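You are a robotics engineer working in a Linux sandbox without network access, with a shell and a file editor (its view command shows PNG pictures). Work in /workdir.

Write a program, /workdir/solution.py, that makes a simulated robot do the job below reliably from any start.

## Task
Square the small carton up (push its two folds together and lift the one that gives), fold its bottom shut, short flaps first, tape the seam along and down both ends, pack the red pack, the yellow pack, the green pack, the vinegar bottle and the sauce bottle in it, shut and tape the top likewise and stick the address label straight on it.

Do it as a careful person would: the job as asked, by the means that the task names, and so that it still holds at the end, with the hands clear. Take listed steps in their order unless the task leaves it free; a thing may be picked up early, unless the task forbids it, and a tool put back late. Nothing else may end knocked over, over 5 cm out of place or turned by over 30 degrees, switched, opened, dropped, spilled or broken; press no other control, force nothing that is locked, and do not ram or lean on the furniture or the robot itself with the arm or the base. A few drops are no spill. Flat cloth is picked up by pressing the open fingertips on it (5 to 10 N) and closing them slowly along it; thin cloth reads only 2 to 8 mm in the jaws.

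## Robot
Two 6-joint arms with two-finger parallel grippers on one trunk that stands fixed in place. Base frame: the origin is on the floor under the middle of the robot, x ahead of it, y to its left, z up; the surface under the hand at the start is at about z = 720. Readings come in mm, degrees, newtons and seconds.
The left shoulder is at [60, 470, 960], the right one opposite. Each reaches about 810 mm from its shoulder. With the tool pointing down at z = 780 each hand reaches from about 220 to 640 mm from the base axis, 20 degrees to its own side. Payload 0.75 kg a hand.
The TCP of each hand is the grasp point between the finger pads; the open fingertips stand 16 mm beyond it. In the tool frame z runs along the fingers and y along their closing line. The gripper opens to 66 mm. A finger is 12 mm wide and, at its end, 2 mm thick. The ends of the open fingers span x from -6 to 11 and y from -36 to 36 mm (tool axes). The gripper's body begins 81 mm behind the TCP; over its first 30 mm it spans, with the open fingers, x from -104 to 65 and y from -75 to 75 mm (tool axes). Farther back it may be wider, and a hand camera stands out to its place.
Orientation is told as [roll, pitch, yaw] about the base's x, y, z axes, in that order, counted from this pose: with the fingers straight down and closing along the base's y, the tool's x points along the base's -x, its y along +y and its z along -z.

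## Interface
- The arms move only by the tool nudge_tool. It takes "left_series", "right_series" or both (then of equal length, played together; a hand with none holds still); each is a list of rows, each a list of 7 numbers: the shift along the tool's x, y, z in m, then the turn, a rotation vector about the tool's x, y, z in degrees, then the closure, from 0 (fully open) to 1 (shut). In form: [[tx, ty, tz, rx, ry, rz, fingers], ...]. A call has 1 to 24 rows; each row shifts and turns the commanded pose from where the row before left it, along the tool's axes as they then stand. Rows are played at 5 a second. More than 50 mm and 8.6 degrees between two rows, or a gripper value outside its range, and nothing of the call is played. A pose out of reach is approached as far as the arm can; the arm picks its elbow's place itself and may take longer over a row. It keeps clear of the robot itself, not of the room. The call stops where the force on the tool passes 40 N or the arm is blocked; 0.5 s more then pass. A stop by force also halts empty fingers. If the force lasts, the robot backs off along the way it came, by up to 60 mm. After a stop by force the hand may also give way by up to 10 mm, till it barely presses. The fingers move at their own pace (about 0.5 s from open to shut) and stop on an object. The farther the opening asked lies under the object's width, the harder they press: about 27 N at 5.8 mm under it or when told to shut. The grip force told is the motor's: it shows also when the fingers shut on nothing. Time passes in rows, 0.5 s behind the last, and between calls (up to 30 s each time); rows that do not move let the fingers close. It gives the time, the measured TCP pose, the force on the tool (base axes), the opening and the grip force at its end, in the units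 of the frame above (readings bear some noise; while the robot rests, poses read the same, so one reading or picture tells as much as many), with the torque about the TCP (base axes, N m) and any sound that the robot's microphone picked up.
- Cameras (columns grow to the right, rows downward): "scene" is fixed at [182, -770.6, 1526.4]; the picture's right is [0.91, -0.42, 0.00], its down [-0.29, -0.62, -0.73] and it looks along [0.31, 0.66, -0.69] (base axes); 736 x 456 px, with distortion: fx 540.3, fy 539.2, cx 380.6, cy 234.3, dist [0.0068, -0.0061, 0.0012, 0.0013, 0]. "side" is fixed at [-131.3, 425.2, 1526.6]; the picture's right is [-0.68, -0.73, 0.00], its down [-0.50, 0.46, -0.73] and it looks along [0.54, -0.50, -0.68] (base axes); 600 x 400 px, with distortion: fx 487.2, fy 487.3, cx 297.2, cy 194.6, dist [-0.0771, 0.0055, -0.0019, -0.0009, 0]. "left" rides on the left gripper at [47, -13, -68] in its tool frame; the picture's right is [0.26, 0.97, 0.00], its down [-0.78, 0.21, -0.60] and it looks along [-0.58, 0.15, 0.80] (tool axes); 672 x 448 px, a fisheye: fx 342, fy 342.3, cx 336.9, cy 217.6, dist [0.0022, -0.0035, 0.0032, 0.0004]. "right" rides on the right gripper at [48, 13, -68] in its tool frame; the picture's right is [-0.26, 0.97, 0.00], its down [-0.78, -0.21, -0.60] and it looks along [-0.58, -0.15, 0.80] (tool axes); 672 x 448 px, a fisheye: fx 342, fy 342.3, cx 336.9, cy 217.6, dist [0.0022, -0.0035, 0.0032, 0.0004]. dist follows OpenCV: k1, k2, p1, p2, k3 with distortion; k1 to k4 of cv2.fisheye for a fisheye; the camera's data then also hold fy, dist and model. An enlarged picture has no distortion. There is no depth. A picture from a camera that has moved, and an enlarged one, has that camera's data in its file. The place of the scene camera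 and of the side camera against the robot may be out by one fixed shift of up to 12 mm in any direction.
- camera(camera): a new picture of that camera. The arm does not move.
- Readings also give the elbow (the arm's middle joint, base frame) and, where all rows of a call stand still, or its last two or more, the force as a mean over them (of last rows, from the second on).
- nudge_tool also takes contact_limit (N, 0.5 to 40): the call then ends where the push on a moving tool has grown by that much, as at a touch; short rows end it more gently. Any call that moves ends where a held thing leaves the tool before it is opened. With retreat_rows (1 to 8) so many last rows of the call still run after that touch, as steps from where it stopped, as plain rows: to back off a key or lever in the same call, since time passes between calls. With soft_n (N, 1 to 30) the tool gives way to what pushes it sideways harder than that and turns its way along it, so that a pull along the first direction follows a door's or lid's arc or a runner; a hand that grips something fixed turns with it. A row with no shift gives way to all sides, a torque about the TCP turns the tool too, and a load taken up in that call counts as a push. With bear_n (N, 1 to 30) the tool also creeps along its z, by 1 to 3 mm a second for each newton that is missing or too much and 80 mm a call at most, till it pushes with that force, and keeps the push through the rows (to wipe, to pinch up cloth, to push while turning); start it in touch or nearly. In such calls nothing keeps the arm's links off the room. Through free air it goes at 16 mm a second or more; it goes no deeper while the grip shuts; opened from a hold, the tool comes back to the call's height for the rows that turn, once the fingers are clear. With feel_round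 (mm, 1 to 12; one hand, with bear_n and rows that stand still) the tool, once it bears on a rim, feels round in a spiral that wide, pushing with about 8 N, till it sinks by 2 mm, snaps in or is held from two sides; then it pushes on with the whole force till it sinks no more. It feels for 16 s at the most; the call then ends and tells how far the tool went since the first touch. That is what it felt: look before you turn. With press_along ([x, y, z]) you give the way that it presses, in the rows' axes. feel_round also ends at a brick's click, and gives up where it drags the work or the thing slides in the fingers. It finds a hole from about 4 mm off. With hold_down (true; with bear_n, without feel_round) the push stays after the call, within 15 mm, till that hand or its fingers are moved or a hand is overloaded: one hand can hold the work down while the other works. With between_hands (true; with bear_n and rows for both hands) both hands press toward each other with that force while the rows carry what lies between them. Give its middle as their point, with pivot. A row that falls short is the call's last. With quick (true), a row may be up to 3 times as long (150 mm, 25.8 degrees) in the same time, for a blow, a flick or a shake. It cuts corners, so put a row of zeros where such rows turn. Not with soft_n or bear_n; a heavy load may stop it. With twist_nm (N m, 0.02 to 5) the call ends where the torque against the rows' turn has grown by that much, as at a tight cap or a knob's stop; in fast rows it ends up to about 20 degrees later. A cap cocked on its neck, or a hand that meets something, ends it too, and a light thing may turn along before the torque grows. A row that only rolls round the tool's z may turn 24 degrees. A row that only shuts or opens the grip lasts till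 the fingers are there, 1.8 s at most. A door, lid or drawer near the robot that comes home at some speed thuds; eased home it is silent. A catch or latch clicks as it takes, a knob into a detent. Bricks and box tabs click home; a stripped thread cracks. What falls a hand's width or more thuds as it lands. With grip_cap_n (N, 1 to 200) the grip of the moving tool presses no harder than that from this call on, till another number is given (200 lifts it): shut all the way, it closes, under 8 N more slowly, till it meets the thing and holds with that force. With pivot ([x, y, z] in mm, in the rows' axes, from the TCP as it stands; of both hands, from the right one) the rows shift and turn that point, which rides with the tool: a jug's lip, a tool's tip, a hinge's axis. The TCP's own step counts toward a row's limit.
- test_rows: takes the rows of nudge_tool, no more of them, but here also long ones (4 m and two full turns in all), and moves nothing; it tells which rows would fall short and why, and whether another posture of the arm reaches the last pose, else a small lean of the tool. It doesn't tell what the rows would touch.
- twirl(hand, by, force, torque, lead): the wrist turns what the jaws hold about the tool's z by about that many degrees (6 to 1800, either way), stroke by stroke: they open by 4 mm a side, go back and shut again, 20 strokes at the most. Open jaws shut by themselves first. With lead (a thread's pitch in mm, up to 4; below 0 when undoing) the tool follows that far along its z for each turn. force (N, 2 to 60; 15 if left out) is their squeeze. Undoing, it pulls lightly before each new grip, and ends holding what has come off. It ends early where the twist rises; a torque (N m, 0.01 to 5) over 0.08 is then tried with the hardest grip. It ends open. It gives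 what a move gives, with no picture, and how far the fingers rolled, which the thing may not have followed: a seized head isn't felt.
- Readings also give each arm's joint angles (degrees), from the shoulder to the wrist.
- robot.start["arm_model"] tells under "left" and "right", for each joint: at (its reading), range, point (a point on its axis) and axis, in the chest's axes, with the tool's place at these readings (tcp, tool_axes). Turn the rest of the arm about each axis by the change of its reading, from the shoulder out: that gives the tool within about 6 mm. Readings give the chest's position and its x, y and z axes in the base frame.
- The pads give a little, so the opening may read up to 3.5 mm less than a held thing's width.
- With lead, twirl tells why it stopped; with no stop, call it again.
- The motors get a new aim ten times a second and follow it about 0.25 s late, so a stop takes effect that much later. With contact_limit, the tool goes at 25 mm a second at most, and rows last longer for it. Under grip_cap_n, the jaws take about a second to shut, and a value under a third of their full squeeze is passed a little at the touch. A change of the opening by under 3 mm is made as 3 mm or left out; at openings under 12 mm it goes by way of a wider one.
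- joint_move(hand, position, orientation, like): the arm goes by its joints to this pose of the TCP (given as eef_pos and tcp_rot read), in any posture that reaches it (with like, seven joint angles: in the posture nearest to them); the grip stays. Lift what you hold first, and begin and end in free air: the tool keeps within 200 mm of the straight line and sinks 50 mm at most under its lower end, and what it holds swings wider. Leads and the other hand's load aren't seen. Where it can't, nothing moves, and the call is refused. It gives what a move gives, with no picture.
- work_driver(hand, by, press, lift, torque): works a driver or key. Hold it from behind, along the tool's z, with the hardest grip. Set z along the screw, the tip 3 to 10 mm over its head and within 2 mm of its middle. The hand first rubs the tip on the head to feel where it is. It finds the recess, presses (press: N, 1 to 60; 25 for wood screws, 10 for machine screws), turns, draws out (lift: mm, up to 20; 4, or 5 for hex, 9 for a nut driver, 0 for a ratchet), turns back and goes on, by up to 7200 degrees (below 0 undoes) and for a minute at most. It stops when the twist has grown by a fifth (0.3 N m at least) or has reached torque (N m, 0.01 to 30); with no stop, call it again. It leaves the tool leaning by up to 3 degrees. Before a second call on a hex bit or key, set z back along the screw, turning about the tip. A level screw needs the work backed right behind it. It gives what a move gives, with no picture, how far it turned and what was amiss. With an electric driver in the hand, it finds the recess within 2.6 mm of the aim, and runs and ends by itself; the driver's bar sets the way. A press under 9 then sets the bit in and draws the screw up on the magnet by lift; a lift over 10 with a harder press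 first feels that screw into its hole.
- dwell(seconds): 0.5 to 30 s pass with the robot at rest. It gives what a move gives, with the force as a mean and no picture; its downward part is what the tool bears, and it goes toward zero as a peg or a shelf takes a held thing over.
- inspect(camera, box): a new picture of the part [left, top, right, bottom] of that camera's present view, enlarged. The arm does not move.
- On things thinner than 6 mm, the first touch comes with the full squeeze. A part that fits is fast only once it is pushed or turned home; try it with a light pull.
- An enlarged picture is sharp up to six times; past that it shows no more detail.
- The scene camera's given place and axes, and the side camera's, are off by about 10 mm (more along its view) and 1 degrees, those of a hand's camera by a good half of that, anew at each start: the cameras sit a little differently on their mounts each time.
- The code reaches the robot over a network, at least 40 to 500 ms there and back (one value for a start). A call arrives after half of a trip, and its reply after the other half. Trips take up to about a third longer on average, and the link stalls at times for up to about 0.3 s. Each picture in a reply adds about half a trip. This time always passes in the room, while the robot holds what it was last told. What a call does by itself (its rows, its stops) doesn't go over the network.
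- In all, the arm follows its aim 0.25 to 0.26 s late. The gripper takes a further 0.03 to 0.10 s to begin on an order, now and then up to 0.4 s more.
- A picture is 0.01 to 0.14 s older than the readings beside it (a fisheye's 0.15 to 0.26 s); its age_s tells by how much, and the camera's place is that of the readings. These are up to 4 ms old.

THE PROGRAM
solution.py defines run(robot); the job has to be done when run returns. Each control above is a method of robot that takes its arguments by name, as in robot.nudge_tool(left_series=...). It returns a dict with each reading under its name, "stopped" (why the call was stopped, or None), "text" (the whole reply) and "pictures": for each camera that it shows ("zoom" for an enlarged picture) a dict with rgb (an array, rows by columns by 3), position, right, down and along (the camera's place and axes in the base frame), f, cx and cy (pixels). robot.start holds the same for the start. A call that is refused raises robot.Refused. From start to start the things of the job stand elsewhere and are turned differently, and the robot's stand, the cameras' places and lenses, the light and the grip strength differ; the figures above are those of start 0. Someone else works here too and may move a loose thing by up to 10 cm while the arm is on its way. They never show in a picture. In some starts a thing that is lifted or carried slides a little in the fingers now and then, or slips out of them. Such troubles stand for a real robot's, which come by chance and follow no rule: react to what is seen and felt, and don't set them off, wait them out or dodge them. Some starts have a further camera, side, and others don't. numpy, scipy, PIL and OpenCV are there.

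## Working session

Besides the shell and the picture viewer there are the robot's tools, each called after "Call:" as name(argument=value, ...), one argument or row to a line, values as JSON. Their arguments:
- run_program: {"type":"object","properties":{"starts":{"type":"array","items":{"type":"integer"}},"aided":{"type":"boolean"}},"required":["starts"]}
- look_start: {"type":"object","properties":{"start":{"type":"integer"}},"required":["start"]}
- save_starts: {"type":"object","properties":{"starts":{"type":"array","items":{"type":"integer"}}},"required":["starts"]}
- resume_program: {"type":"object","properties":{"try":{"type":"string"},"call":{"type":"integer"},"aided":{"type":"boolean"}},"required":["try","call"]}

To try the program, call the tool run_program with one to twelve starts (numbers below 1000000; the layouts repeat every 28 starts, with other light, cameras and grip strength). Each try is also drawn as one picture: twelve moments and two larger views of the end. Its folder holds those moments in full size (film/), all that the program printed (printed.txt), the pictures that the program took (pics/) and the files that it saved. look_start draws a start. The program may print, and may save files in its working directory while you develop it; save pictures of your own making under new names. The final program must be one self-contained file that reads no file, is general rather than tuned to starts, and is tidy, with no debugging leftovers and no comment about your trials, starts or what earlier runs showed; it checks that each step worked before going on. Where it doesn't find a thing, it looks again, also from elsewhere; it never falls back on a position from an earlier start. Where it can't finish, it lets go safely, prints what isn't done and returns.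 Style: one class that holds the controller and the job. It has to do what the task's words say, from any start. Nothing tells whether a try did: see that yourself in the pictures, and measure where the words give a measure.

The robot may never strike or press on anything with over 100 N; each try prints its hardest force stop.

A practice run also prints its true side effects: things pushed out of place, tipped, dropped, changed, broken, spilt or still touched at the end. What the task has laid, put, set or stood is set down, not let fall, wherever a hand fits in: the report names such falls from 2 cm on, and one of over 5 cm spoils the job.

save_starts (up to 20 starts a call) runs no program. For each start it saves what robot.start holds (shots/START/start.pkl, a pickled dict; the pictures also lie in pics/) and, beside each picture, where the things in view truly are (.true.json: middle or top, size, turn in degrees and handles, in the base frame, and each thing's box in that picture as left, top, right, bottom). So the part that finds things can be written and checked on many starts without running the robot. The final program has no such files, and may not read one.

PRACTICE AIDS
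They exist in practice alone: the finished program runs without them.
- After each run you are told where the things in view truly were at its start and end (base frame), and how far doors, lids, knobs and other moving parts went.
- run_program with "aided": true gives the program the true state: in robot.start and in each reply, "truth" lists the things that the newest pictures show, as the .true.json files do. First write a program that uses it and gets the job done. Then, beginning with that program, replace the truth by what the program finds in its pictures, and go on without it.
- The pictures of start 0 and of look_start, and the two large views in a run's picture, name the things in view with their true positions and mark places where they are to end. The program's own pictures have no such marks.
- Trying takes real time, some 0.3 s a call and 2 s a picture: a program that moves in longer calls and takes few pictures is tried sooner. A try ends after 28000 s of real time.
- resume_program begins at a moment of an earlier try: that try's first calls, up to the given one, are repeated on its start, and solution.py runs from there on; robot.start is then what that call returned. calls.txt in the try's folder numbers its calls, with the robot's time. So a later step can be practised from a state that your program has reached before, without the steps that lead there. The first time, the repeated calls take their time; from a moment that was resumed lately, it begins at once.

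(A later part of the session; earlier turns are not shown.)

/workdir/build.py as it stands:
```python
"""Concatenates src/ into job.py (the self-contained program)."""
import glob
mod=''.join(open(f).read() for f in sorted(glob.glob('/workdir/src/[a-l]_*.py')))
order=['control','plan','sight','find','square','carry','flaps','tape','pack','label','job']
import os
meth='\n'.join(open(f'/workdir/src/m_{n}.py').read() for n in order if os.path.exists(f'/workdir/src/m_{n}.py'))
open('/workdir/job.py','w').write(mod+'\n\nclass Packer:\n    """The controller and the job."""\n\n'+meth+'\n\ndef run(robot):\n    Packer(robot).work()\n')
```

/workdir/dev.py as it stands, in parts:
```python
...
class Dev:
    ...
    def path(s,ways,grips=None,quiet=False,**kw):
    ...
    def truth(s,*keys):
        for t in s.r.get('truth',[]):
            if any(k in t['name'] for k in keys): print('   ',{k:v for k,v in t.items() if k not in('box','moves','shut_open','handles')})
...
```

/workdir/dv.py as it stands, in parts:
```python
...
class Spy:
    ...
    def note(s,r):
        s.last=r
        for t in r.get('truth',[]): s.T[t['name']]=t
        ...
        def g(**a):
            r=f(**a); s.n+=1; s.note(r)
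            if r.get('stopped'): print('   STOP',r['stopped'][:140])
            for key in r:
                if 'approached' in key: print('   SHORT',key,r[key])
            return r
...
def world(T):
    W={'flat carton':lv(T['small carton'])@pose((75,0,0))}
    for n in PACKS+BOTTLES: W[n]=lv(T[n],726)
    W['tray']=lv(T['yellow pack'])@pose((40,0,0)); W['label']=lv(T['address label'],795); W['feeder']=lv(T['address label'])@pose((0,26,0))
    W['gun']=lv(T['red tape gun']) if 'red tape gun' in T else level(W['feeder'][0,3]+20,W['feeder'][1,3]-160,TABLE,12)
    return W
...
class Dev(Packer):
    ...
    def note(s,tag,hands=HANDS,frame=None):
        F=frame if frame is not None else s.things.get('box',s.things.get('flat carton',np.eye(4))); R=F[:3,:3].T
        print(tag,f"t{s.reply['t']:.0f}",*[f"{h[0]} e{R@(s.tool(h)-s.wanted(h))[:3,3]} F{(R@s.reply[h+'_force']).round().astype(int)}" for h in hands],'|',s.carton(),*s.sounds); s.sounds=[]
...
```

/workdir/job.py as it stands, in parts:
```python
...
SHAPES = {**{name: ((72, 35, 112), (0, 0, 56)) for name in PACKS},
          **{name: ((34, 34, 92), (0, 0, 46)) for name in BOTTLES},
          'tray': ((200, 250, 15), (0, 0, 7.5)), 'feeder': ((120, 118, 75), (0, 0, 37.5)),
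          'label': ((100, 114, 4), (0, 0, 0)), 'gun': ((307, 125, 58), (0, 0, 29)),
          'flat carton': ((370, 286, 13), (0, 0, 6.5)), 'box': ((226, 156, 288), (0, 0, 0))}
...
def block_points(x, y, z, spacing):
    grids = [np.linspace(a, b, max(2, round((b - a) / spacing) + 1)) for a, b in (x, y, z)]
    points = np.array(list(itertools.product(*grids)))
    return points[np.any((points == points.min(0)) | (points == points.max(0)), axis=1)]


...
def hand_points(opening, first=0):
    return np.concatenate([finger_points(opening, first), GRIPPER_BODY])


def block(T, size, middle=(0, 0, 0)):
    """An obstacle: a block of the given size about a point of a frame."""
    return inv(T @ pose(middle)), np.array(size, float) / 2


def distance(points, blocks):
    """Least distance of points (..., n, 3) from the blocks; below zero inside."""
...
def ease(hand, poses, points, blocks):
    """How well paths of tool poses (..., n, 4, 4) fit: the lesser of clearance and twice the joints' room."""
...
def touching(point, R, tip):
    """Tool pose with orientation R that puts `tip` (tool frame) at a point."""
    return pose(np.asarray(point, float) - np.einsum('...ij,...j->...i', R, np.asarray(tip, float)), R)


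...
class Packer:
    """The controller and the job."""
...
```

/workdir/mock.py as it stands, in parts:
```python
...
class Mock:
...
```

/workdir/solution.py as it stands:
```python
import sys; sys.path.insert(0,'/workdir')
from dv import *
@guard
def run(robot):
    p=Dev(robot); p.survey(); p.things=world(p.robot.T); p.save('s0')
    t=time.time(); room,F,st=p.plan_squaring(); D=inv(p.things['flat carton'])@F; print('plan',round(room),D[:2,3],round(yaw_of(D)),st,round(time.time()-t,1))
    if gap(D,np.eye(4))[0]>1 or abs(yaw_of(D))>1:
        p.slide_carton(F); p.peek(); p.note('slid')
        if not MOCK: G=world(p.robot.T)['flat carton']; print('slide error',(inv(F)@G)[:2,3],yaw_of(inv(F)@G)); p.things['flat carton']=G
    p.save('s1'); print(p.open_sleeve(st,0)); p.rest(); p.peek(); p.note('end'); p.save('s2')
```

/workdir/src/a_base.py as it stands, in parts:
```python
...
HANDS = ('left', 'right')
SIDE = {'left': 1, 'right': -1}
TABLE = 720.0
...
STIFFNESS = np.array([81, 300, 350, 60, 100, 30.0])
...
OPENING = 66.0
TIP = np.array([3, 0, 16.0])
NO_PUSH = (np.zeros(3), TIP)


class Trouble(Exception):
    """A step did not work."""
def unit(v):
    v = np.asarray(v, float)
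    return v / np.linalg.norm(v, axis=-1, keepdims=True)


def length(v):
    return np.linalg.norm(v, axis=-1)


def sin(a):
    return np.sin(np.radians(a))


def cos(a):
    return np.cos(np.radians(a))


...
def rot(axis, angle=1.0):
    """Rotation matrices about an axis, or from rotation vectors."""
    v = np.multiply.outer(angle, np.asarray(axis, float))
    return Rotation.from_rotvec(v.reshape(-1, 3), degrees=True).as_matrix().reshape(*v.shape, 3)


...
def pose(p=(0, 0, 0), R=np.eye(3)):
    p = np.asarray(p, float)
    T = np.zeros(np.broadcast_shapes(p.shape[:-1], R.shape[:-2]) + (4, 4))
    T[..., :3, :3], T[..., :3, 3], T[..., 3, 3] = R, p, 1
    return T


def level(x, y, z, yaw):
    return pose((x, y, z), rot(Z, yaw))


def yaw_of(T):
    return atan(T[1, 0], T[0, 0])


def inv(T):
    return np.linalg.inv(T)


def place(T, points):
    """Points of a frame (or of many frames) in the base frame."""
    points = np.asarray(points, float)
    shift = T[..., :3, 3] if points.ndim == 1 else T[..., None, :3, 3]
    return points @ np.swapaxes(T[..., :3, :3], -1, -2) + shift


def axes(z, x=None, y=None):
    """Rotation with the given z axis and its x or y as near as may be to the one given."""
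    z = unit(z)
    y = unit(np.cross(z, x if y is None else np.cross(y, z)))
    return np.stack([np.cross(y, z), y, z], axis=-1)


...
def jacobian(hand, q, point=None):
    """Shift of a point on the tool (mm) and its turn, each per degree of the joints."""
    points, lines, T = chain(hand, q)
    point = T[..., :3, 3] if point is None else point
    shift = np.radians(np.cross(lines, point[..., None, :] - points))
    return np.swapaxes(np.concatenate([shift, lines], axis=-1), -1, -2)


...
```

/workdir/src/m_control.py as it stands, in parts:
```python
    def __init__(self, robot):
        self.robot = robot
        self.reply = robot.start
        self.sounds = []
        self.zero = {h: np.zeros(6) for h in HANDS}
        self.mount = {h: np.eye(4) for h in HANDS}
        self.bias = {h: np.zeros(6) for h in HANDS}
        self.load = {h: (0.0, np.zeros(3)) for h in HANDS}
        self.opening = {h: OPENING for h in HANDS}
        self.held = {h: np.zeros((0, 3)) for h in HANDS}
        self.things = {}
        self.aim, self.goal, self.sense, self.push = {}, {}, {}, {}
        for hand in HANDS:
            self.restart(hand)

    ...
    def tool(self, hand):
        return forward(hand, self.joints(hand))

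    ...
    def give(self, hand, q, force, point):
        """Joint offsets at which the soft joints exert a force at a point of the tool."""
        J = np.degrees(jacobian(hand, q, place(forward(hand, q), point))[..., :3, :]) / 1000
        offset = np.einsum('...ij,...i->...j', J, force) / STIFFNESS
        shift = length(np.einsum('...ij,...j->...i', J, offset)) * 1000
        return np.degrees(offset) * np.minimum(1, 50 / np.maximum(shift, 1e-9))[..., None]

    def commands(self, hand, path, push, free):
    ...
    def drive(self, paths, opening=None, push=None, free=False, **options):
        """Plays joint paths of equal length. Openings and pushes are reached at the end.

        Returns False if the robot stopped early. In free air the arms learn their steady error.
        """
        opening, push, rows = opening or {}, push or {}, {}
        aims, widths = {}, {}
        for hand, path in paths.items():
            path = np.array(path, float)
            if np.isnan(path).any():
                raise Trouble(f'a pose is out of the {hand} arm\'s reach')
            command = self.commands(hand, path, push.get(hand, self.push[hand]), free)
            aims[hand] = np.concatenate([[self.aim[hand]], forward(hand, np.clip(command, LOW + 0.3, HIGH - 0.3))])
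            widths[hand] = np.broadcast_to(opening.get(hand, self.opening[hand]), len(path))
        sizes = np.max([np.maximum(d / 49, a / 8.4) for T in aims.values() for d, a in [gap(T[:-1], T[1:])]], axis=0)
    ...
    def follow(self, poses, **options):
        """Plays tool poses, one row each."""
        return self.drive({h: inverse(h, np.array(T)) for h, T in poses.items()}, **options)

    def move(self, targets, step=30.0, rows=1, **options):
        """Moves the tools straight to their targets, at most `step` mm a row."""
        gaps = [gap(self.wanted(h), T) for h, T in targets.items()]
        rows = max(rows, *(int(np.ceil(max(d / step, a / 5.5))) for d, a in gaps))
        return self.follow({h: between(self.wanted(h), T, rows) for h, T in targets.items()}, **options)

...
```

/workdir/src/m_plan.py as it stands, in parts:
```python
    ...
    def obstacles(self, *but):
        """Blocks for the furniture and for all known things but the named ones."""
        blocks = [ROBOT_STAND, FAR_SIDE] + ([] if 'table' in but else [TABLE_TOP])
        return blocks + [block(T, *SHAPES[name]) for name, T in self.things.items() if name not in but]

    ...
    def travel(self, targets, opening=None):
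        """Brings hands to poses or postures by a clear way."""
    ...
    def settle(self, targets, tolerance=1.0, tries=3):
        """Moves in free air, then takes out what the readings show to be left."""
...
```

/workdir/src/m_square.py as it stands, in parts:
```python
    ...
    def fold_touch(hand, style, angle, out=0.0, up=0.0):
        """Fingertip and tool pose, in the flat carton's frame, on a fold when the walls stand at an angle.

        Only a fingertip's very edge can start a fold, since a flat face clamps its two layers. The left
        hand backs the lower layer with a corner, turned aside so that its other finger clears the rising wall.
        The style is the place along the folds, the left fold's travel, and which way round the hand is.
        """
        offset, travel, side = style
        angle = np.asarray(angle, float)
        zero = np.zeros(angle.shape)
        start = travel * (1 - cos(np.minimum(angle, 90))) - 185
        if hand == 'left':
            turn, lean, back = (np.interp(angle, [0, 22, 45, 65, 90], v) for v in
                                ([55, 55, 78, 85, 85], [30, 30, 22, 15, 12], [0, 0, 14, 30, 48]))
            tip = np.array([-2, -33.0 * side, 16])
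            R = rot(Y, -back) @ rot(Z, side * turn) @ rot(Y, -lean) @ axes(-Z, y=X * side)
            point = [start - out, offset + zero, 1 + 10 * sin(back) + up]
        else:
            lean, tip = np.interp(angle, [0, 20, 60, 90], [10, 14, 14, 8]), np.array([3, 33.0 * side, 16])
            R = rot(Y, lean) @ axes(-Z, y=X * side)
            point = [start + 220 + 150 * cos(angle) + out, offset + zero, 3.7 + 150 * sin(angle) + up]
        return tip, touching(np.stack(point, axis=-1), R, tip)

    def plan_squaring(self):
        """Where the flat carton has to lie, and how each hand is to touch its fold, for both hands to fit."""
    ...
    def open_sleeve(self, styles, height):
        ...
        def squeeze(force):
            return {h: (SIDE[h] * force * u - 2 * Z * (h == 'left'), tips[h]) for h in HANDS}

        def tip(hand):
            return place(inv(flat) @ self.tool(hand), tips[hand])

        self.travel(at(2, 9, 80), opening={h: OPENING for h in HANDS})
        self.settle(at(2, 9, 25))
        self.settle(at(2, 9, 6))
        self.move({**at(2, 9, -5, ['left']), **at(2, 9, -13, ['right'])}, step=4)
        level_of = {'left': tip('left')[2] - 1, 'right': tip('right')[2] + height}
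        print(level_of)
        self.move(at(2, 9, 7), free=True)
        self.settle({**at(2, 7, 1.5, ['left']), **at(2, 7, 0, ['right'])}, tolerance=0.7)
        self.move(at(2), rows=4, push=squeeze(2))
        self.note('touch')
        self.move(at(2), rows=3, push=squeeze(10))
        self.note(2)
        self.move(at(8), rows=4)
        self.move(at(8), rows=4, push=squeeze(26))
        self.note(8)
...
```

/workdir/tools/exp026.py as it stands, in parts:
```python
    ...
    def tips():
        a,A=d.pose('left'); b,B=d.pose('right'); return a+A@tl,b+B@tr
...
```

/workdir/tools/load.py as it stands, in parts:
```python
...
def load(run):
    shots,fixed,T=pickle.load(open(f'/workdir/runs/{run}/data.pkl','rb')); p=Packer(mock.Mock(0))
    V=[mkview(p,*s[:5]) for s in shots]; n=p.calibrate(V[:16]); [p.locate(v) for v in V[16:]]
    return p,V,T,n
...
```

```bash
cd /workdir; cat runs/064_start13/log.txt; cat runs/064_start8/log.txt
```

```text
zero [ 0.1  0.5 -0.4 -0.8  2.1 -2.6] [ 1.1  0.6 -0.2 -2.3  0.1 -0.6]
SAVED s0 call 33 t 40
plan 25 [0. 0.] 0 {'left': (-45, 150, np.int64(-1)), 'right': (-45, 150, np.int64(1))} 2.0
SAVED s1 call 33 t 40
{'left': np.float64(-2.4947759257531033), 'right': np.float64(-1.8393472575922232)}
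touch t74 l e[-1.9  0.1  0.1] F[-7 -4  4] r e[-0.4  0.7  1.5] F[ 4 -3  2] | lw:2 rw:2 c[396, 49, 722] -91 0
2 t75 l e[-0.9  0.2 -0. ] F[-13  -3   3] r e[-0.7  0.7  1.6] F[12 -3  4] | lw:2 rw:2 c[396, 49, 722] -91 0
8 t78 l e[0.2 1.3 0.2] F[-25  -1   4] r e[-0.5 -1.4  0.5] F[21  2  0] | lw:7 rw:7 c[395, 47, 722] -92 0
15 t80 l e[-2.6  2.1  0.2] F[-29  -6   6] r e[-3.5 -0.3  1.8] F[18  2  0] | lw:15 rw:15 c[396, 47, 722] -92 0
24 t81 l e[-4.5  5.6 -0. ] F[-24  -5   5] r e[-7.5 -0.3  6.4] F[14  2  3] | lw:26 rw:26 c[398, 41, 722] -92 0
34 t83 l e[-3.6  6.5  0.1] F[-15  -1   2] r e[-6.8  1.2  6.1] F[11 -1  1] | lw:37 rw:37 c[399, 26, 722] -92 0
46 t85 l e[-2.1  2.4  0. ] F[-5  5  2] r e[-3.7  2.3  4.5] F[ 4  0 -2] | lw:49 rw:49 c[396, 3, 723] -91 1
60 t86 l e[-2.2 -0.9 -0.1] F[-4  2  2] r e[-0.9  4.1  2.9] F[ 3  0 -3] | lw:61 rw:61 c[392, -26, 725] -90 1
   STOP stopped in row 5 (left hand): the force on the tool passed its limit at 40 N (the readings are from after the stop); the commanded pose is n
74 t88 l e[0. 0. 0.] F[-4 -2  6] r e[0. 0. 0.] F[1 2 2] | lw:64 rw:64 c[398, -42, 729] -93 2
88 t90 l e[-13.1  15.   -0.6] F[-7 -2  3] r e[ 0.7  1.2 -0.9] F[ 6 -2  1] | lbf:2 lw:85 rw:85 c[400, -86, 726] -94 2
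135 t100 l e[-0.2 -2.4  1.7] F[ 3  4 -1] r e[-4.1 -0.6  7.1] F[ 5 -4 10] | fbf:1 lbf:1 lw:135 rw:135 c[395, -94, 722] -92 0
True
end t120 l e[-0.1 -1.4 -3.8] F[ 2 -1  4] r e[ 4.3 -0.4  0.3] F[-1  1  1] | rw:92 c[394, -99, 722] -91 0
SAVED s2 call 70 t 120
zero [ 0.2  0.3 -0.1 -1.7  1.5  1.7] [ 0.9  0.4 -0.2 -1.2 -0.5  1.2]
SAVED s0 call 33 t 50
plan 10 [-40.  60.] 18 {'left': (25, 110, np.int64(-1)), 'right': (25, 110, np.int64(-1))} 1.4
slid t83 l e[ 0.6  1.5 -2. ] F[ 0  0 -3] r e[1.5 2.3 1.4] F[-1  1 -3] | btf:-2 lw:2 rw:2 c[430, -103, 722] -80 0
slide error [10.2 -3.5] -6.999999999999999
SAVED s1 call 42 t 83
{'left': np.float64(-1.2257962480691802), 'right': np.float64(-2.151681424107018)}
touch t109 l e[-0.6  0.4 -0.2] F[-11  -6   4] r e[-0.1 -1.2  0.1] F[ 2 -2  1] | btf:-1 lw:2 rw:2 c[431, -106, 722] -80 0
2 t110 l e[ 0.7  1.1 -0.1] F[-4  4  8] r e[-0.1 -0.5  0.7] F[10 -5  0] | btf:-1 lw:2 rw:2 c[432, -106, 722] -80 0
8 t114 l e[1.1 1.6 0.1] F[-18   0   2] r e[ 0.8 -0.5  0.5] F[15  2 -1] | btf:-1 lw:3 rw:3 c[433, -107, 726] -80 2
15 t116 l e[ 4.1  5.7 10.2] F[-18   0   2] r e[2.8 1.  1.7] F[16  2  0] | btf:-1 lw:18 rw:18 c[437, -112, 727] -80 3
24 t118 l e[ 7.1 11.3 32.6] F[-27  -8   3] r e[3.1 1.4 3.7] F[15 -2  2] | btf:-1 lw:34 rw:34 c[442, -119, 738] -81 9
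34 t120 l e[ 7.9 20.2 39.6] F[-17  -1   3] r e[-1.8  1.6  6.9] F[14 -3  4] | btf:-1 lw:48 rw:48 c[450, -126, 742] -83 11
46 t122 l e[-0.7  3.6 -0.2] F[1 7 3] r e[-3.9  1.2  3.6] F[6 0 1] | btf:-1 lw:49 rw:49 c[440, -139, 723] -80 1
60 t124 l e[-7.2 11.7  0.1] F[-4  5  5] r e[-1.3 -1.2  0.8] F[ 4 -1 -2] | btf:-1 lw:57 rw:57 c[447, -151, 726] -81 2
74 t126 l e[-1.   1.6  1.8] F[ 0  3 -3] r e[4.2 0.5 0.8] F[ 3  1 -1] | btf:-1 lw:74 rw:74 c[447, -185, 727] -79 2
88 t128 l e[-1.1  2.3 -0.2] F[-4 -1  5] r e[4.8 1.7 4.3] F[ 3 -2  0] | btf:-1 lw:87 rw:87 c[452, -211, 728] -79 1
135 t139 l e[-2.5 -0.5 -3.6] F[5 5 1] r e[-2.5  2.9  6.9] F[ 2 -6  9] | btf:-1 ftf:1 lw:135 rw:135 c[451, -209, 722] -79 0
True
end t158 l e[-1.9  0.3 -1.3] F[ 2 -1  2] r e[ 6.1 -0.6 -1.3] F[-1 -2  5] | btf:-1 rw:92 c[451, -209, 722] -79 0
SAVED s2 call 80 t 158
```

```bash
cd /workdir
cat runs/051_start13/solution.py; echo ------; cat runs/053_start13/solution.py; echo -----; cut -c1-190 runs/053_start13/log.txt | grep -v '^t[0-9]' | head -50
```

```text
import sys,os; sys.path.insert(0,'/workdir')
from plan import *
def run(robot):
    tolog(); d=Bot(robot); look(d); look(d,'side')
    c,U,W=boxpose(d); print(c,U)
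    n={'left':U,'right':-U}; R={}; tip={}
    for h in SIDE:
        z=unit(-Z+n[h]*np.tan(np.radians(22))+W*np.tan(np.radians(8)*(1 if h=='right' else -1)))
        R[h]=frame(z,y=n[h]); 
        if (R[h][:,0]@W>0)==(h=='right'): R[h]=R[h]@Rz(180)
        tip[h]=(2,-18*np.sign(R[h][:,1]@n[h]),16)
    R['left']=R['left']@Rz(180); tip['left']=(2,-tip['left'][1],16)
    def P(angles,w=0): return {h:flap_path(c+U*110*SG2[h]+Z*64+W*w,n[h],R[h],angles,([0,90,135],[56,54,50]),tip=tip[h],gap=2) for h in SIDE}
    A=P(np.arange(-12,100,6.5))
    for h in SIDE: enter(d,h,[(A[h][0][0]+Z*45,R[h])]+A[h])
    d.by(left=Z*0,right=Z*0,n=3,grips={'left':1-36/66,'right':1-36/66})
    d.to(**{h:A[h][0] for h in SIDE})
    for a in (-4,4,12,20,28,36,44,52,60,75,90,98):
        t=np.radians(a); f=np.interp(a,[0,15,90],[0,6,4.5])
        d.to(**{h:v[0] for h,v in P([a],15).items()},n=3,free=False,push={h:(n[h]*np.cos(t)-Z*np.sin(t))*f for h in SIDE})
        if a in(20,44,75,98): report(d,U,W,tag=a)
    d.r=robot.dwell(seconds=4)
    d.to(right=P([45])['right'][0],free=False,push={'right':Z*0},step=12); d.by(right=Z*60+U*20); report(d,U,W)
    c,U,W=boxpose(d); h='right'
    S=[(5,66),(15,66),(25,66),(35,66),(45,62),(55,58),(65,53),(75,47),(85,41)]
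    enter(d,h,[straddle(h,c,U,W,5,66,z=z) for z in (110,70,30)]+[straddle(h,c,U,W,*s) for s in S])
    d.by(right=Z*0,n=3,grips={h:0}); d.to(right=straddle(h,c,U,W,5,66,z=15)); z=-8
    for s in S:
        f=np.interp(s[0],[25,45,85],[0,6,4])
        d.to(right=straddle(h,c,U,W,*s,z=z),n=4,free=False,grips={h:1-s[1]/66},push={h:-Z*(12+f)+W*f}); report(d,U,W,tag=(s,round(z)))
        z+=.7*(d.pose(h)[0]-d.des[h][0])[2]+1.5
    d.cam('scene')
    d.by(left=Z*50-U*25,free=False,push={'left':Z*0},step=12); d.by(left=Z*60-U*10); report(d,U,W)
    c,U,W=boxpose(d)
    def far(th,a,g,rho):
        R=frame(-Z-W*np.tan(np.radians(a))+U*np.tan(np.radians(32)),y=W)
        if R[:,0]@U>0: R=R@Rz(180)
        return flap_path(c+W*75+Z*68-U*25,-W,R,[th],([0,90],[rho,rho]),tip=(2,g/2*np.sign(R[:,1]@W),16),gap=3)[0]
    F=[(-12,15,66,58),(0,15,66,58),(10,15,66,58),(20,15,66,57),(30,15,66,56),(40,15,66,55),(50,12,66,54),(55,0,64,53)]
    G=[(65,0,56,52),(75,0,50,52),(85,0,46,52),(92,0,46,52)]
    p,R=far(*F[0]); enter(d,'left',[(p+Z*60,R)]+[far(*f) for f in F+G])
    d.by(left=Z*0,n=3,grips={'left':0})
    for f in F:
        t=np.radians(f[0]); k=min(1,max(0,f[0])/15)
        d.to(left=far(*f),n=4,free=False,grips={'left':1-f[2]/66},push={'left':(-W*np.cos(t)-Z*np.sin(t))*7*k if f[1] else -Z*10}); report(d,U,W,tag=f)
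    d.cam('scene')
    d.by(right=Z*3,free=False,push={'right':Z*0},n=3,grips={'right':1-54/66}); report(d,U,W)
    d.by(right=-d.des[h][1][:,2]*80,step=10,free=False); report(d,U,W); d.by(right=Z*60)
    for f in G:
        d.to(left=far(*f),n=4,free=False,grips={'left':1-f[2]/66},push={'left':-Z*np.interp(f[0],[55,90],[12,22])}); report(d,U,W,tag=f)
    park(d,['right']); report(d,U,W); d.cam('scene')
    pickle.dump((d.state(),),open('/workdir/st051.pkl','wb'))
------
import sys,os; sys.path.insert(0,'/workdir')
from plan import *
def run(robot):
    tolog(); d=Bot(robot); look(d); look(d,'side')
    c,U,W=boxpose(d); print(c,U)
    g=66
    def far(th,a=22,g=g):
        R=frame(-Z-W*np.tan(np.radians(a))+U*np.tan(np.radians(32)),y=W)
        if R[:,0]@U>0: R=R@Rz(180)
        return R,np.array((2,g/2*np.sign(R[:,1]@W),16))
    hinge=c+W*75+Z*68-U*20
    def P(th,a=22,g=g,rho=57):
        R,tip=far(th,a,g); return flap_path(hinge,-W,R,[th],([0,90],[rho,rho]),tip=tip,gap=2)[0]
    p,R=P(-12); enter(d,'left',[(p+Z*60,R)]+[P(t) for t in range(-12,60,10)])
    d.by(left=Z*0,n=3,grips={'left':1-g/66}); d.to(left=P(-12)); d.to(left=P(-2))
    f=fold(d,'left',hinge,-W,far,-2,58,57,f0=0,rep=lambda:report(d,U,W))
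    d.to(left=P(58,10,66,54),n=4,free=False); report(d,U,W)
    d.to(left=P(58,0,62,54),n=4,free=False,grips={'left':1-62/66},push={'left':-Z*14-W*2}); report(d,U,W)
    d.cam('scene')
    h='right'
    d.by(right=Z*3,free=False,n=3,grips={'right':1-54/66}); report(d,U,W)
    d.by(right=-d.des[h][1][:,2]*80,step=10,free=False); report(d,U,W); d.by(right=Z*60)
    for th,g in ((66,54),(75,48),(85,44),(92,44)):
        d.to(left=P(th,0,g,54),n=4,free=False,grips={'left':1-g/66},push={'left':-Z*np.interp(th,[55,90],[14,22])}); report(d,U,W,tag=th)
    park(d,['right']); report(d,U,W); d.cam('scene')
    for th,g in ((75,48),(60,58),(45,66)):
        d.to(left=P(th,0,g,54),n=3,free=False,grips={'left':1-g/66},push={'left':Z*0}); report(d,U,W,tag=th)
    d.by(left=Z*60); park(d,['left']); report(d,U,W); d.cam('scene')
-----
     bbf:-1.4 bw:88.6 fbf:58.0 lbf:86.7 lw:91.4 rbf:94.4 rtf:-0.0 rw:91.4 [([307.0, -92.0, 864.0], -53.0, 90)]
     bbf:-1.4 bw:88.6 fbf:58.0 lbf:86.7 lw:91.4 rbf:94.4 rtf:-0.0 rw:91.4 [([307.0, -92.0, 864.0], -53.0, 90)]
[367.5 -44.5 864. ] [ 0.6 -0.8  0. ]
left margin 36.05722900888401 [ 45.2  22.2  64.9  25.3  65.7 -18.1] [ 52.7  22.8  80.   25.9  48.3 -18.1]
   th 7 meas 4 rho 54 lag 2.5 f 3.3  t206  l e[ 0.7  2.8 -2.5] F[7.3 3.7 1.4] r e[0.2 0.4 0. ] F[-2.6 -4.2 15.8] | short 86.5 94.4 long 58.1 5.5 shear 91.7 at [368. -44.] -53.0 90
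   th 16 meas 8 rho 54 lag 6.7 f 6.2  t207  l e[ 0.2  7.4 -1.6] F[8.2 6.  2.9] r e[0.  0.4 0. ] F[-0.4 -5.7 15.4] | short 86.5 94.4 long 58.1 9.9 shear 91.7 at [368. -44.] -53.0 90
   th 20 meas 10 rho 54 lag 8.8 f 7.7  t208  l e[ 0.   9.7 -1.1] F[7.4 7.  3.3] r e[0.1 0.1 0. ] F[-2.1 -5.2 14.8] | short 86.5 94.4 long 58.2 11.8 shear 91.7 at [367.5 -44.5] -53.0 90
   th 22 meas 12 rho 54 lag 8.6 f 9.3  t210  l e[ 0.2  9.6 -0.7] F[7.1 7.6 4.4] r e[ 0.  -0.1 -0.1] F[-2.2 -6.2 15.3] | short 86.6 94.4 long 58.3 13.1 shear 91.7 at [367.5 -44.5] -53.0 90
   th 24 meas 14 rho 54 lag 9.4 f 11.0  t211  l e[ 0.  10.3  0. ] F[4.9 7.3 2.3] r e[-0.1 -0.3 -0.1] F[-1.4 -6.5 15.4] | short 86.6 94.4 long 58.4 14.2 shear 91.7 at [367.  -44.5] -53.0 90
   th 26 meas 21 rho 54 lag 3.4 f 11.7  t212  l e[-0.4  4.6 -1.7] F[9.  7.3 5.4] r e[-0.1 -0.4 -0.1] F[-2.9 -6.6 16. ] | short 86.7 94.4 long 58.5 22.6 shear 91.6 at [367. -45.] -53.0 90
   th 33 meas 27 rho 54 lag 5.8 f 12.9  t213  l e[-1.1  7.  -0.1] F[4.5 6.9 5.9] r e[-0.1 -0.5 -0.1] F[-1.  -5.4 15.9] | short 86.9 94.4 long 58.6 28.3 shear 91.5 at [366.5 -45.5] -53.0 90
   th 39 meas 40 rho 53 lag -2.0 f 12.4  t214  l e[-1.9  0.9 -4.3] F[1.6 5.6 5.5] r e[-0.1 -0.5 -0.1] F[-2.7 -5.5 16.3] | short 87.7 94.4 long 58.7 42.5 shear 91.3 at [366.5 -45.5] -53.0 90
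   th 48 meas 56 rho 52 lag -8.3 f 10.3  t216  l e[-1.9 -1.7 -9.7] F[3.9 3.5 7.1] r e[-0.1 -0.5 -0.1] F[-2.4 -4.2 16.1] | short 88.5 94.4 long 58.7 60.4 shear 91.3 at [366.5 -45.5] -53.0 90
 t217  l e[-2.  -3.6 -7.4] F[ 0.9  4.1 12.1] r e[-0.1 -0.3 -0.7] F[-2.3 -3.7 14.5] | short 88.9 94.5 long 63.2 70.2 shear 91.3 at [366.5 -45.5] -53.0 90
 t219  l e[-3.7 -7.1 -7. ] F[-7.1  1.1 10.1] r e[ 0.1 -0.2 -0.8] F[-2.3 -3.3 13.9] | short 88.9 94.6 long 71.6 69.5 shear 91.3 at [366.5 -45.5] -53.0 90
 t220  l e[-3.2 -6.2 -7.1] F[-5.2  0.7  9.5] r e[-2.3  1.   2.4] F[-4.7 -1.4  5.6] | short 88.9 94.4 long 71.7 69.6 shear 91.2 at [367. -45.] -53.0 90
 t223  l e[-3.2 -8.2 -7.1] F[-6.8  1.8  9.4] r e[11.6  3.  -9.2] F[-1.6 -6.7 -0.4] | short 88.9 88.9 long 72.0 69.8 shear 91.2 at [366. -46.] -52.0 90
66 t226  l e[ -3.3  -7.8 -10. ] F[ 4.2 -1.6 13.3] r e[ 9.8  5.9 -9.3] F[ 0.1  0.2 -2.6] | short 89.3 89.4 long 84.1 81.4 shear 91.2 at [366.  -46.5] -52.0 90
75 t227  l e[-3.3 -7.1 -8. ] F[ 0.2 -1.5 16.1] r e[ 9.7  6.1 -8.9] F[ 0.3  0.9 -2.4] | short 90.0 90.0 long 90.3 88.0 shear 91.2 at [366. -46.] -52.0 90
85 t229  l e[-3.4 -8.3  0.9] F[-6.4 -1.2 29.9] r e[ 9.5  5.9 -8.1] F[-0.2  1.3 -2.3] | short 90.0 90.0 long 90.3 88.7 shear 91.3 at [366.5 -46. ] -52.0 90
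92 t230  l e[ -3.1 -10.    7.3] F[-10.4   0.1  36.8] r e[ 9.4  5.8 -7.6] F[ 0.7  1.9 -1.6] | short 90.0 90.0 long 90.3 89.0 shear 91.3 at [365.  -47.5] -52.0 90
 t234  l e[ -3.1 -10.1   7.2] F[-9.4  0.  35. ] r e[-0.1 -0.1 -3.9] F[ 0.1  0.4 -1.5] | short 90.0 90.0 long 90.3 89.1 shear 91.4 at [365.  -47.5] -53.0 90
75 t236  l e[-1.  -7.5  5.5] F[-0.3 -0.2  1.6] r e[ 0.1  0.2 -3.5] F[-0.1 -0.1 -1.6] | short 89.1 89.1 long 76.5 74.3 shear 91.3 at [366.  -48.5] -53.0 90
60 t237  l e[-0.7 -4.7  1.1] F[ 1.  -1.3 -1.6] r e[ 0.3  0.1 -2.6] F[0.7 1.6 0.2] | short 88.5 88.8 long 68.4 62.3 shear 91.1 at [366.  -48.5] -53.0 90
45 t238  l e[-0.8 -4.7 -2. ] F[ 0.7  0.4 -1.5] r e[ 0.3  0.2 -2.4] F[-0.4  1.3  0.3] | short 87.9 88.4 long 61.4 52.0 shear 91.0 at [368. -47.] -53.0 91
 t244  l e[-1.  -0.3 -0.9] F[-3.1 -0.1 -2.9] r e[ 0.2  0.5 -1.7] F[0.3 1.2 0.9] | short 87.1 87.2 long 52.0 50.9 shear 90.1 at [366.  -47.5] -53.0 90
```

```bash
cd /workdir; cat gunlib.py; echo ------; cat runs/060_start13/solution.py
```

```text
from plan import *
def gun(d):
    for t in d.r.get('truth',[]):
        if 'tape' in t['name'] or 'strip' in t['name']: print('    ',{k:v for k,v in t.items() if k not in('box','size')})
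def gun_in_tool(beta,flip=True):
    c,s=np.cos(np.radians(beta)),np.sin(np.radians(beta))
    return (Rz(180) if flip else np.eye(3))@np.column_stack([[-c,0,s],[0,1,0],[-s,0,-c]])
class GG: T=gun_in_tool(52); grip=np.array([-42,-14,-4.])
ROLLER=np.array([140.5,-49.5,0])
def gunpose(P,e,move):
    """tool pose for roller centre P, handle elevation e over the direction of travel `move` (level)"""
    m=unit(move); e=np.radians(e); a=-(m*np.cos(e)+Z*np.sin(e)); b=-m*np.sin(e)+Z*np.cos(e)
    G=np.column_stack([a,b,np.cross(a,b)]); return np.array(P,float)+G@(GG.grip-ROLLER),G@GG.T.T
def roller(d):
    p,R=d.pose('right'); return p+R@GG.T@(ROLLER-GG.grip)
def gunintool(d):
    g=d.T['red tape gun']; p,R=d.pose('right'); print('gun',g['centre'],g['yaw'],g['tilt'],'in tool',R.T@(np.array(g['centre'])-p),'expected',-GG.T@GG.grip,{k:v for k,v in g.items() if k not in('box','size','centre','yaw','tilt','name')})
def grab(d,beta=48):
    g=d.T['red tape gun']; G=Rz(g['yaw']); p=np.array(g['centre'],float)+G@GG.grip; R=G@gun_in_tool(beta).T
    enter(d,'right',[(p+Z*z,R) for z in (150,70,0)])
    d.to(right=(p+Z*50,R),grips={'right':0}); d.to(right=(p+Z*2,R),step=12,say=1)
    d.setgrip('right',1,5); d.say(['right'])
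    d.by(right=Z*30,step=8,say=1,free=False,push={'right':Z*3.7}); d.cam('right'); gunintool(d)
    d.by(right=Z*170,step=20,say=1,free=False); d.cam('right'); d.cam('scene'); gunintool(d)
def holdpose(c,U,th,g=None,u=-30,al=42,rho=54):
    W=np.cross(Z,U); t=np.radians(th); R=frame(-Z+U*np.tan(np.radians(al)),x=-U)
    return c+U*u+Z*(68+rho*np.cos(t)+2)-R@[-6 if al<0 else 11,0,16],R
def holdgrip(th,rho=54): return max(0,1-2*(75-rho*np.sin(np.radians(th)))/66)
def hold(d,c,U):
    enter(d,'left',[holdpose(c+Z*z,U,50) for z in (60,30,0)]+[holdpose(c,U,90)])
    d.to(left=holdpose(c+Z*12,U,50),grips={'left':0})
    for th,f in ((55,4),(65,9),(75,12),(85,14),(90,18)):
        d.to(left=holdpose(c,U,th),n=3,free=False,grips={'left':holdgrip(th)},push={'left':-Z*f})
    report(d,U,np.cross(Z,U))
def gsay(d,c,U,tag=''):
    W=np.cross(Z,U); B=np.array([U,W,Z]); N=names(d)
    print(tag,f"t{d.r['t']:.0f} roller",B@(roller(d)-c),'F',B@np.array(d.r['right_force']),'w',d.r['right_width'],'gunerr',B@(np.array(N['red tape gun']['centre'])-d.pose('right')[0]+d.pose('right')[1]@GG.T@GG.grip),getattr(d,'heard',''))
    d.heard=''
def sidehold(c,U,z=0,u=-10,w=54):
    W=np.cross(Z,U); n=Rz(-58)@U; R=frame(-Z+n,x=-n)
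    return c+U*u+W*w+Z*(70+z)-R@[11,0,16],R
class Roll:
    def __init__(s,d,c,U):
        s.d,s.c,s.U=d,c,U; s.W=np.cross(Z,U); s.off=np.array([0,-8.,0]); s.B=np.column_stack([U,s.W,Z])
    def G(s,u,z,e): return gunpose(s.c+s.B@(np.array([u,0,70+z])+s.off),e,-s.U)
    def go(s,u,z,e,n=None,F=0,gain=.7,tag='',zoom=False,step=8,rows=2):
        d=s.d; N=np.zeros(3) if n is None else s.B@unit([n[0],0,n[1]])
        p,R=s.G(u,z,e); P=p+R@GG.T@(ROLLER-GG.grip); com=p+R@GG.T@(np.array([25,-5,0])-GG.grip)
        d.moment={'right':(np.cross(P-p,N*F)+np.cross(com-p,Z*3.7))/1000}
        d.to(right=(p,R),free=False,step=step,n=rows,push={'right':N*F+Z*3.7})
        err=s.B.T@(roller(d)-P)
        if F: s.off+=gain*s.B.T@N*(N@(roller(d)-P))
        d.cam('side'); gsay(d,s.c,s.U,f'{tag} ({u:.0f},{z:.0f},{e:.0f}) rerr{err} off{s.off}')
        if zoom: d.zoomat('side',s.c+Z*60,90)
------
import sys,os; sys.path.insert(0,'/workdir')
from gunlib import *
def run(robot):
    tolog(); d=Bot(robot,pickle.load(open('/workdir/st054.pkl','rb'))[0]); look(d); look(d,'side')
    c,U,W=boxpose(d); print(c,U); m=-U; top=c+Z*70
    hold(d,c,U)
    for k in('scene','side'): CAMS[k]=robot.camera(camera=k)['pictures'][k]
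    r=Roll(d,c,U)
    glide(d,'right',*r.G(230,70,82),free=False); r.go(170,0,82,step=30); r.go(160,-50,82,step=30); r.go(140,-50,82)
    for f in (3,6,6): r.go(122,-50,82,(-1,0),f)
    for z in (-25,0): r.go(122,z,82,(-1,0),6,gain=.3)
    r.go(122,20,82,(-1,0),5,gain=0); r.off[0]=-6; r.go(95,20,82,zoom=1)
    for u in (95,95,75,55): r.go(u,13,82,(0,-1),8,gain=.5)
    d.by(left=Z*25,free=False,push={'left':Z*0},step=10)
    d.to(left=sidehold(c,U,25,u=10),free=False); d.to(left=sidehold(c,U,u=10),free=False,step=8,push={'left':-Z*15})
    r.go(20,13,76,(0,-1),8,zoom=1)
    pickle.dump((d.state(),r.off,c,U),open('/workdir/st060.pkl','wb')); print('SAVED')
    for u,e in ((-10,68),(-40,58),(-70,48),(-95,40)): r.go(u,13,e,(0,-1),8,zoom=u==-95)
    r.off[0]=0
    r.go(-115,13,35,(0,-1),7,gain=0); r.go(-135,10,32,(0,-1),4,gain=0); r.go(-137,-15,30,zoom=1)
    for f in (3,6,6): r.go(-125,-15,30,(1,0),f,gain=.5)
    for z in (-30,-50): r.go(-125,z,30,(1,0),6,gain=.3,zoom=z==-50)
    for u in (-135,-150,-170,-200): r.go(u,-50,30,tag='off')
    d.by(left=Z*10,free=False,push={'left':Z*0},n=3); d.by(left=Z*50); park(d,['left']); r.go(-200,100,50,step=30); r.go(0,200,80,step=30)
    d.jmove('left',*lookpose('left',c-U*280+W*60+Z*150,c-U*110+Z*40)); d.cam('left')
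```

```bash
cd /workdir; cat > src/m_carry.py <<'E'
    # ------------------------------------------------------------------ carrying the box between the hands

    def box_level(self):
        """The level frame in the box's middle."""
        box = self.things['box']
        return level(*box[:3, 3], yaw_of(box))

    def box_points(self, spacing):
        size, middle = np.array(self.shapes['box'])
        return block_points(*np.column_stack([middle - size / 2, middle + size / 2]), spacing)

    def box_way(self, box, goal, turn, n):
        """Level frames and box poses on the way to (x, y, yaw), rolled about u by `turn`, just clear of the table."""
        k = np.r_[0, np.linspace(0, 1, n), 1]
        start = np.r_[box[:2, 3], yaw_of(box)]
        track = start + np.outer(k, np.array(goal) - start)
        frames = pose(track * [1, 1, 0], rot(Z, track[:, 2]))
        turns = rot(X, turn * k) @ rot(Z, -start[2]) @ box[:3, :3]
        depth = -(self.box_points(999) @ np.swapaxes(turns, 1, 2))[..., 2].min(1)
        frames[:, 2, 3] = TABLE + depth + np.r_[0, [16] * n, 0]
        return frames, frames @ pose(R=turns), k

    @staticmethod
    def end_touch(hand, grip, turn, k):
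        """Tool poses in the box's level frame for a hand that presses on an end wall while the box rolls.

        The open left hand turns the box with its two fingertips; the shut right hand is a pivot.
        """
        lean, first, last, flip, rise = grip
        inward = SIDE[hand] * X
        R = rot(X, first + (last - first) * k) @ axes(sin(lean) * inward - cos(lean) * Z, x=-inward * flip)
        return touching(rot(X, turn * k) @ rise - 113.5 * inward, R, END_TIP[flip])

    def plan_carry(self, box, goal, turn):
        """The room that there is for a carry, and the best grips."""
        blocks = self.obstacles('box')
        frames, boxes, k = self.box_way(box, goal, turn, 7)
        room = distance(place(boxes, self.box_points(30)), self.obstacles('box', 'table'))[1:].min() + 5
        rise = 18 * unit(Z + rot(X, -turn) @ Z)
        tilts = (-20, 0, 20, 40)
        choices = {'left': [(lean, tilt - turn * share, tilt + turn * (1 - share), flip, rise) for lean in (55, 42, 66)
                            for tilt in tilts for share in ((0.2, 0.5, 0.8) if turn else (0,)) for flip in (1, -1)],
                   'right': [(lean, first, last, 1, rise) for lean in (48, 36, 58) for first in tilts for last in tilts]}
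        grips, own = {}, block(np.eye(4), *self.shapes['box'])
        for hand in HANDS if room > 0 else ():
            tools = frames @ np.array([self.end_touch(hand, grip, turn, k) for grip in choices[hand]])
            points = hand_points(OPENING * (hand == 'left'), 30)
            clear = pose(-20 * SIDE[hand] * frames[[0, -1], :3, 0] + 40 * Z) @ tools[:, [0, -1]]
            scores = np.minimum(ease(hand, np.concatenate([clear[:, :1], tools, clear[:, 1:]], axis=1), points, blocks),
                                distance(place((inv(boxes) @ tools)[:, 1::3], points), [own]).min(1) + 20)
            grips[hand], room = choices[hand][np.minimum(scores, 30).argmax()], min(room, scores.max())
        return room, grips

    def carry(self, goal, turn):
        """Takes the box between the hands, rolls it and sets it down at (x, y, yaw)."""
        room, grips = self.plan_carry(self.things['box'], goal, turn)
        print('carry', goal, turn, round(room), [g[:4] for g in grips.values()])
        if room < 2:
            raise Trouble('there is no room to turn the carton')
        frames, boxes, k = self.box_way(self.things['box'], goal, turn, 25 if turn else 15)
        tools = {h: frames @ self.end_touch(h, grips[h], turn, k) for h in HANDS}

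        def at(i, out=0.0, up=0.0):
            return {h: pose(up * Z - out * SIDE[h] * frames[i, :3, 0]) @ tools[h][i] for h in HANDS}

        def squeeze(i, force):
            return {h: (SIDE[h] * force * frames[i, :3, 0], END_TIP[grips[h][3]]) for h in HANDS}

        self.travel(at(0, 20, 40), opening={'left': OPENING, 'right': 0})
        self.move(at(0, 20), free=True)
        self.settle(at(0, 8), tolerance=2)
        self.move(at(0), rows=3, push=squeeze(0, 2))
        self.move(at(0), rows=4, push=squeeze(0, 15))
        self.note('squeezed')
        self.move(at(1), rows=4)
        self.follow({h: tools[h][2:-1] for h in HANDS}, push=squeeze(-1, 15))
        self.note('turned')
        self.move(at(-1, up=-3), rows=6)
        self.note('down')
        self.move(at(-1), rows=4, push=squeeze(-1, 0))
        self.move(at(-1, 20), step=7)
        self.move(at(-1, 20, 40), free=True)
        self.things['box'] = boxes[-1]

    def roll_box(self, turns, goal):
        """Brings the box to (x, y, yaw) by the given quarter turns, setting it down in between where it helps."""
        box = self.things['box']
        if len(turns) == 1 and self.plan_carry(box, goal, turns[0])[0] > 12:
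            return self.carry(goal, turns[0])
        best, start = (-np.inf,), np.r_[box[:2, 3], yaw_of(box)]
        stops = [np.r_[(start[:2] + goal[:2]) / 2 + (dx, dy), yaw] for yaw in (-65, -50, -80)
                 for dx in (0, -30, 30) for dy in (0, 40, -40)]
        for stop, sign in itertools.product(stops, (1, -1)[:len(turns)]):
            room = self.plan_carry(box, stop, sign * turns[0])[0]
            if room > best[0]:
                there = self.box_way(box, stop, sign * turns[0], 2)[1][-1]
                room = min(room, self.plan_carry(there, goal, sign * sum(turns[1:]))[0])
            if room > best[0]:
                best = (room, stop, sign)
            if room > 20:
                break
        self.carry(best[1], best[2] * turns[0])
        self.carry(goal, best[2] * sum(turns[1:]))
E
python - <<'E'
import re
def sub(f,a,b):
    s=open(f).read(); assert a in s,(f,a); open(f,'w').write(s.replace(a,b))
sub('/workdir/src/m_control.py',"        self.things = {}\n","        self.things, self.shapes = {}, dict(SHAPES)\n")
sub('/workdir/src/m_plan.py',"block(T, *SHAPES[name])","block(T, *self.shapes[name])")
sub('/workdir/src/a_base.py',"NO_PUSH = (np.zeros(3), TIP)\n","END_TIP = {1: np.array([-2, 0, 16.0]), -1: np.array([8.5, 0, 16.0])}\nNO_PUSH = (np.zeros(3), TIP)\n")
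sub('/workdir/src/m_control.py','''        offset = np.einsum('...ij,...i->...j', J, force) / STIFFNESS
        shift = length(np.einsum('...ij,...j->...i', J, offset)) * 1000
        return np.degrees(offset) * np.minimum(1, 50 / np.maximum(shift, 1e-9))[..., None]
''','''        return np.degrees(np.einsum('...ij,...i->...j', J, force) / STIFFNESS)

    def bearable(self, push):
        """Pushes scaled down alike, so that no command lies too far beyond its tool."""
        far = max(length(jacobian(h, self.goal[h])[:3] @ self.give(h, self.goal[h], *p)) for h, p in push.items())
        return {h: (force * min(1, 50 / max(far, 1)), point) for h, (force, point) in push.items()}
''')
sub('/workdir/src/m_control.py',"        opening, push, rows = opening or {}, push or {}, {}\n","        opening, push, rows = opening or {}, self.bearable(push) if push else {}, {}\n")
sub('/workdir/src/m_square.py',"point = [start - out, offset + zero, 1 + 10 * sin(back) + up]","point = [start - out, offset + zero, 1 + 15 * sin(back) + up]")
sub('/workdir/src/m_square.py',"return {h: (SIDE[h] * force * u - 2 * Z * (h == 'left'), tips[h]) for h in HANDS}","return {h: (force * (SIDE[h] * u - 0.17 * Z * (h == 'left' and force > 9)), tips[h]) for h in HANDS}")
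sub('/workdir/src/m_square.py',"        print(level_of)\n","")
E
python build.py; cat > /tmp/t2.py <<'E'
import sys; sys.path.insert(0,'/workdir'); sys.path.insert(0,'/workdir/tools')
from dv import *; import mock, layout
S={}
for s in range(28):
    p=Packer(mock.Mock(s)); p.things=world(layout.truth(s)); room,F,st=p.plan_squaring(); del p.things['flat carton']; p.things['box']=F@pose((st['left'][1]-75,0,76.6),rot(X,-90)); S[s]=p.things
pickle.dump(S,open('/workdir/cal/sleeves.pkl','wb'))
E
python /tmp/t2.py; cat > /tmp/t3.py <<'E'
import sys; sys.path.insert(0,'/workdir'); sys.path.insert(0,'/workdir/tools')
from dv import *; import mock, layout
S=pickle.load(open('/workdir/cal/sleeves.pkl','rb'))
for s in range(0,28):
    p=Packer(mock.Mock(s)); p.things=S[s]; b=p.things['box']; t=time.time()
    print(s,b[:2,3].round(),round(yaw_of(b)),[round(p.plan_carry(b,g,-90)[0]) for g in ((370,-100,-40),(370,-150,-40),(380,-100,-60),(380,-150,-60),(*b[:2,3],yaw_of(b)))],round(time.time()-t,1))
E
python /tmp/t3.py
```

```text
0 [ 387. -210.] -87 [18, 18, 22, 27, 27] 0.5
1 [ 397. -113.] -101 [17, 10, 17, 17, 17] 0.5
2 [ 426. -180.] -86 [14, 14, 14, 14, 14] 0.5
3 [ 402. -144.] -95 [24, 27, 27, 27, 27] 0.5
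4 [ 349. -167.] -92 [11, 11, 15, 15, 15] 0.4
5 [ 439. -172.] -83 [19, 14, 19, 19, 18] 0.6
6 [ 483. -138.] -79 [27, 27, 27, 27, 27] 0.6
7 [ 429. -128.] -64 [15, 16, 20, 25, 23] 0.6
8 [ 454. -200.] -73 [5, 16, 8, 27, 26] 0.6
9 [410. -81.] -101 [27, 1, 27, 4, 20] 0.5
10 [ 365. -173.] -90 [13, 13, 13, 13, 13] 0.5
11 [ 399. -163.] -93 [27, 27, 27, 27, 27] 0.5
12 [ 460. -211.] -68 [24, 24, 27, 27, 27] 0.6
13 [ 393. -100.] -91 [27, 4, 27, 14, 27] 0.5
14 [371. -89.] -109 [18, 4, 18, 12, 14] 0.5
15 [ 522. -136.] -66 [15, 15, 15, 15, -3] 0.5
16 [ 491. -145.] -83 [16, 16, 16, 16, 14] 0.6
17 [ 363. -104.] -95 [24, 4, 28, 4, 24] 0.5
18 [ 463. -185.] -85 [27, 27, 27, 27, 27] 0.5
19 [ 335. -183.] -89 [-4, -4, 3, 3, 4] 0.3
20 [ 502. -123.] -83 [35, 35, 38, 34, 15] 0.8
21 [ 366. -237.] -93 [24, 18, 13, 34, 8] 0.5
22 [ 383. -226.] -83 [14, 14, 20, 24, 17] 0.5
23 [ 432. -248.] -67 [27, 27, 23, 27, 22] 0.5
24 [ 365. -119.] -95 [27, 10, 27, 22, 26] 0.6
25 [360. -55.] -90 [4, -18, 4, -24, 27] 0.4
26 [ 379. -232.] -81 [20, 17, 11, 27, 27] 0.6
27 [ 424. -162.] -90 [31, 31, 31, 31, 31] 0.5
```

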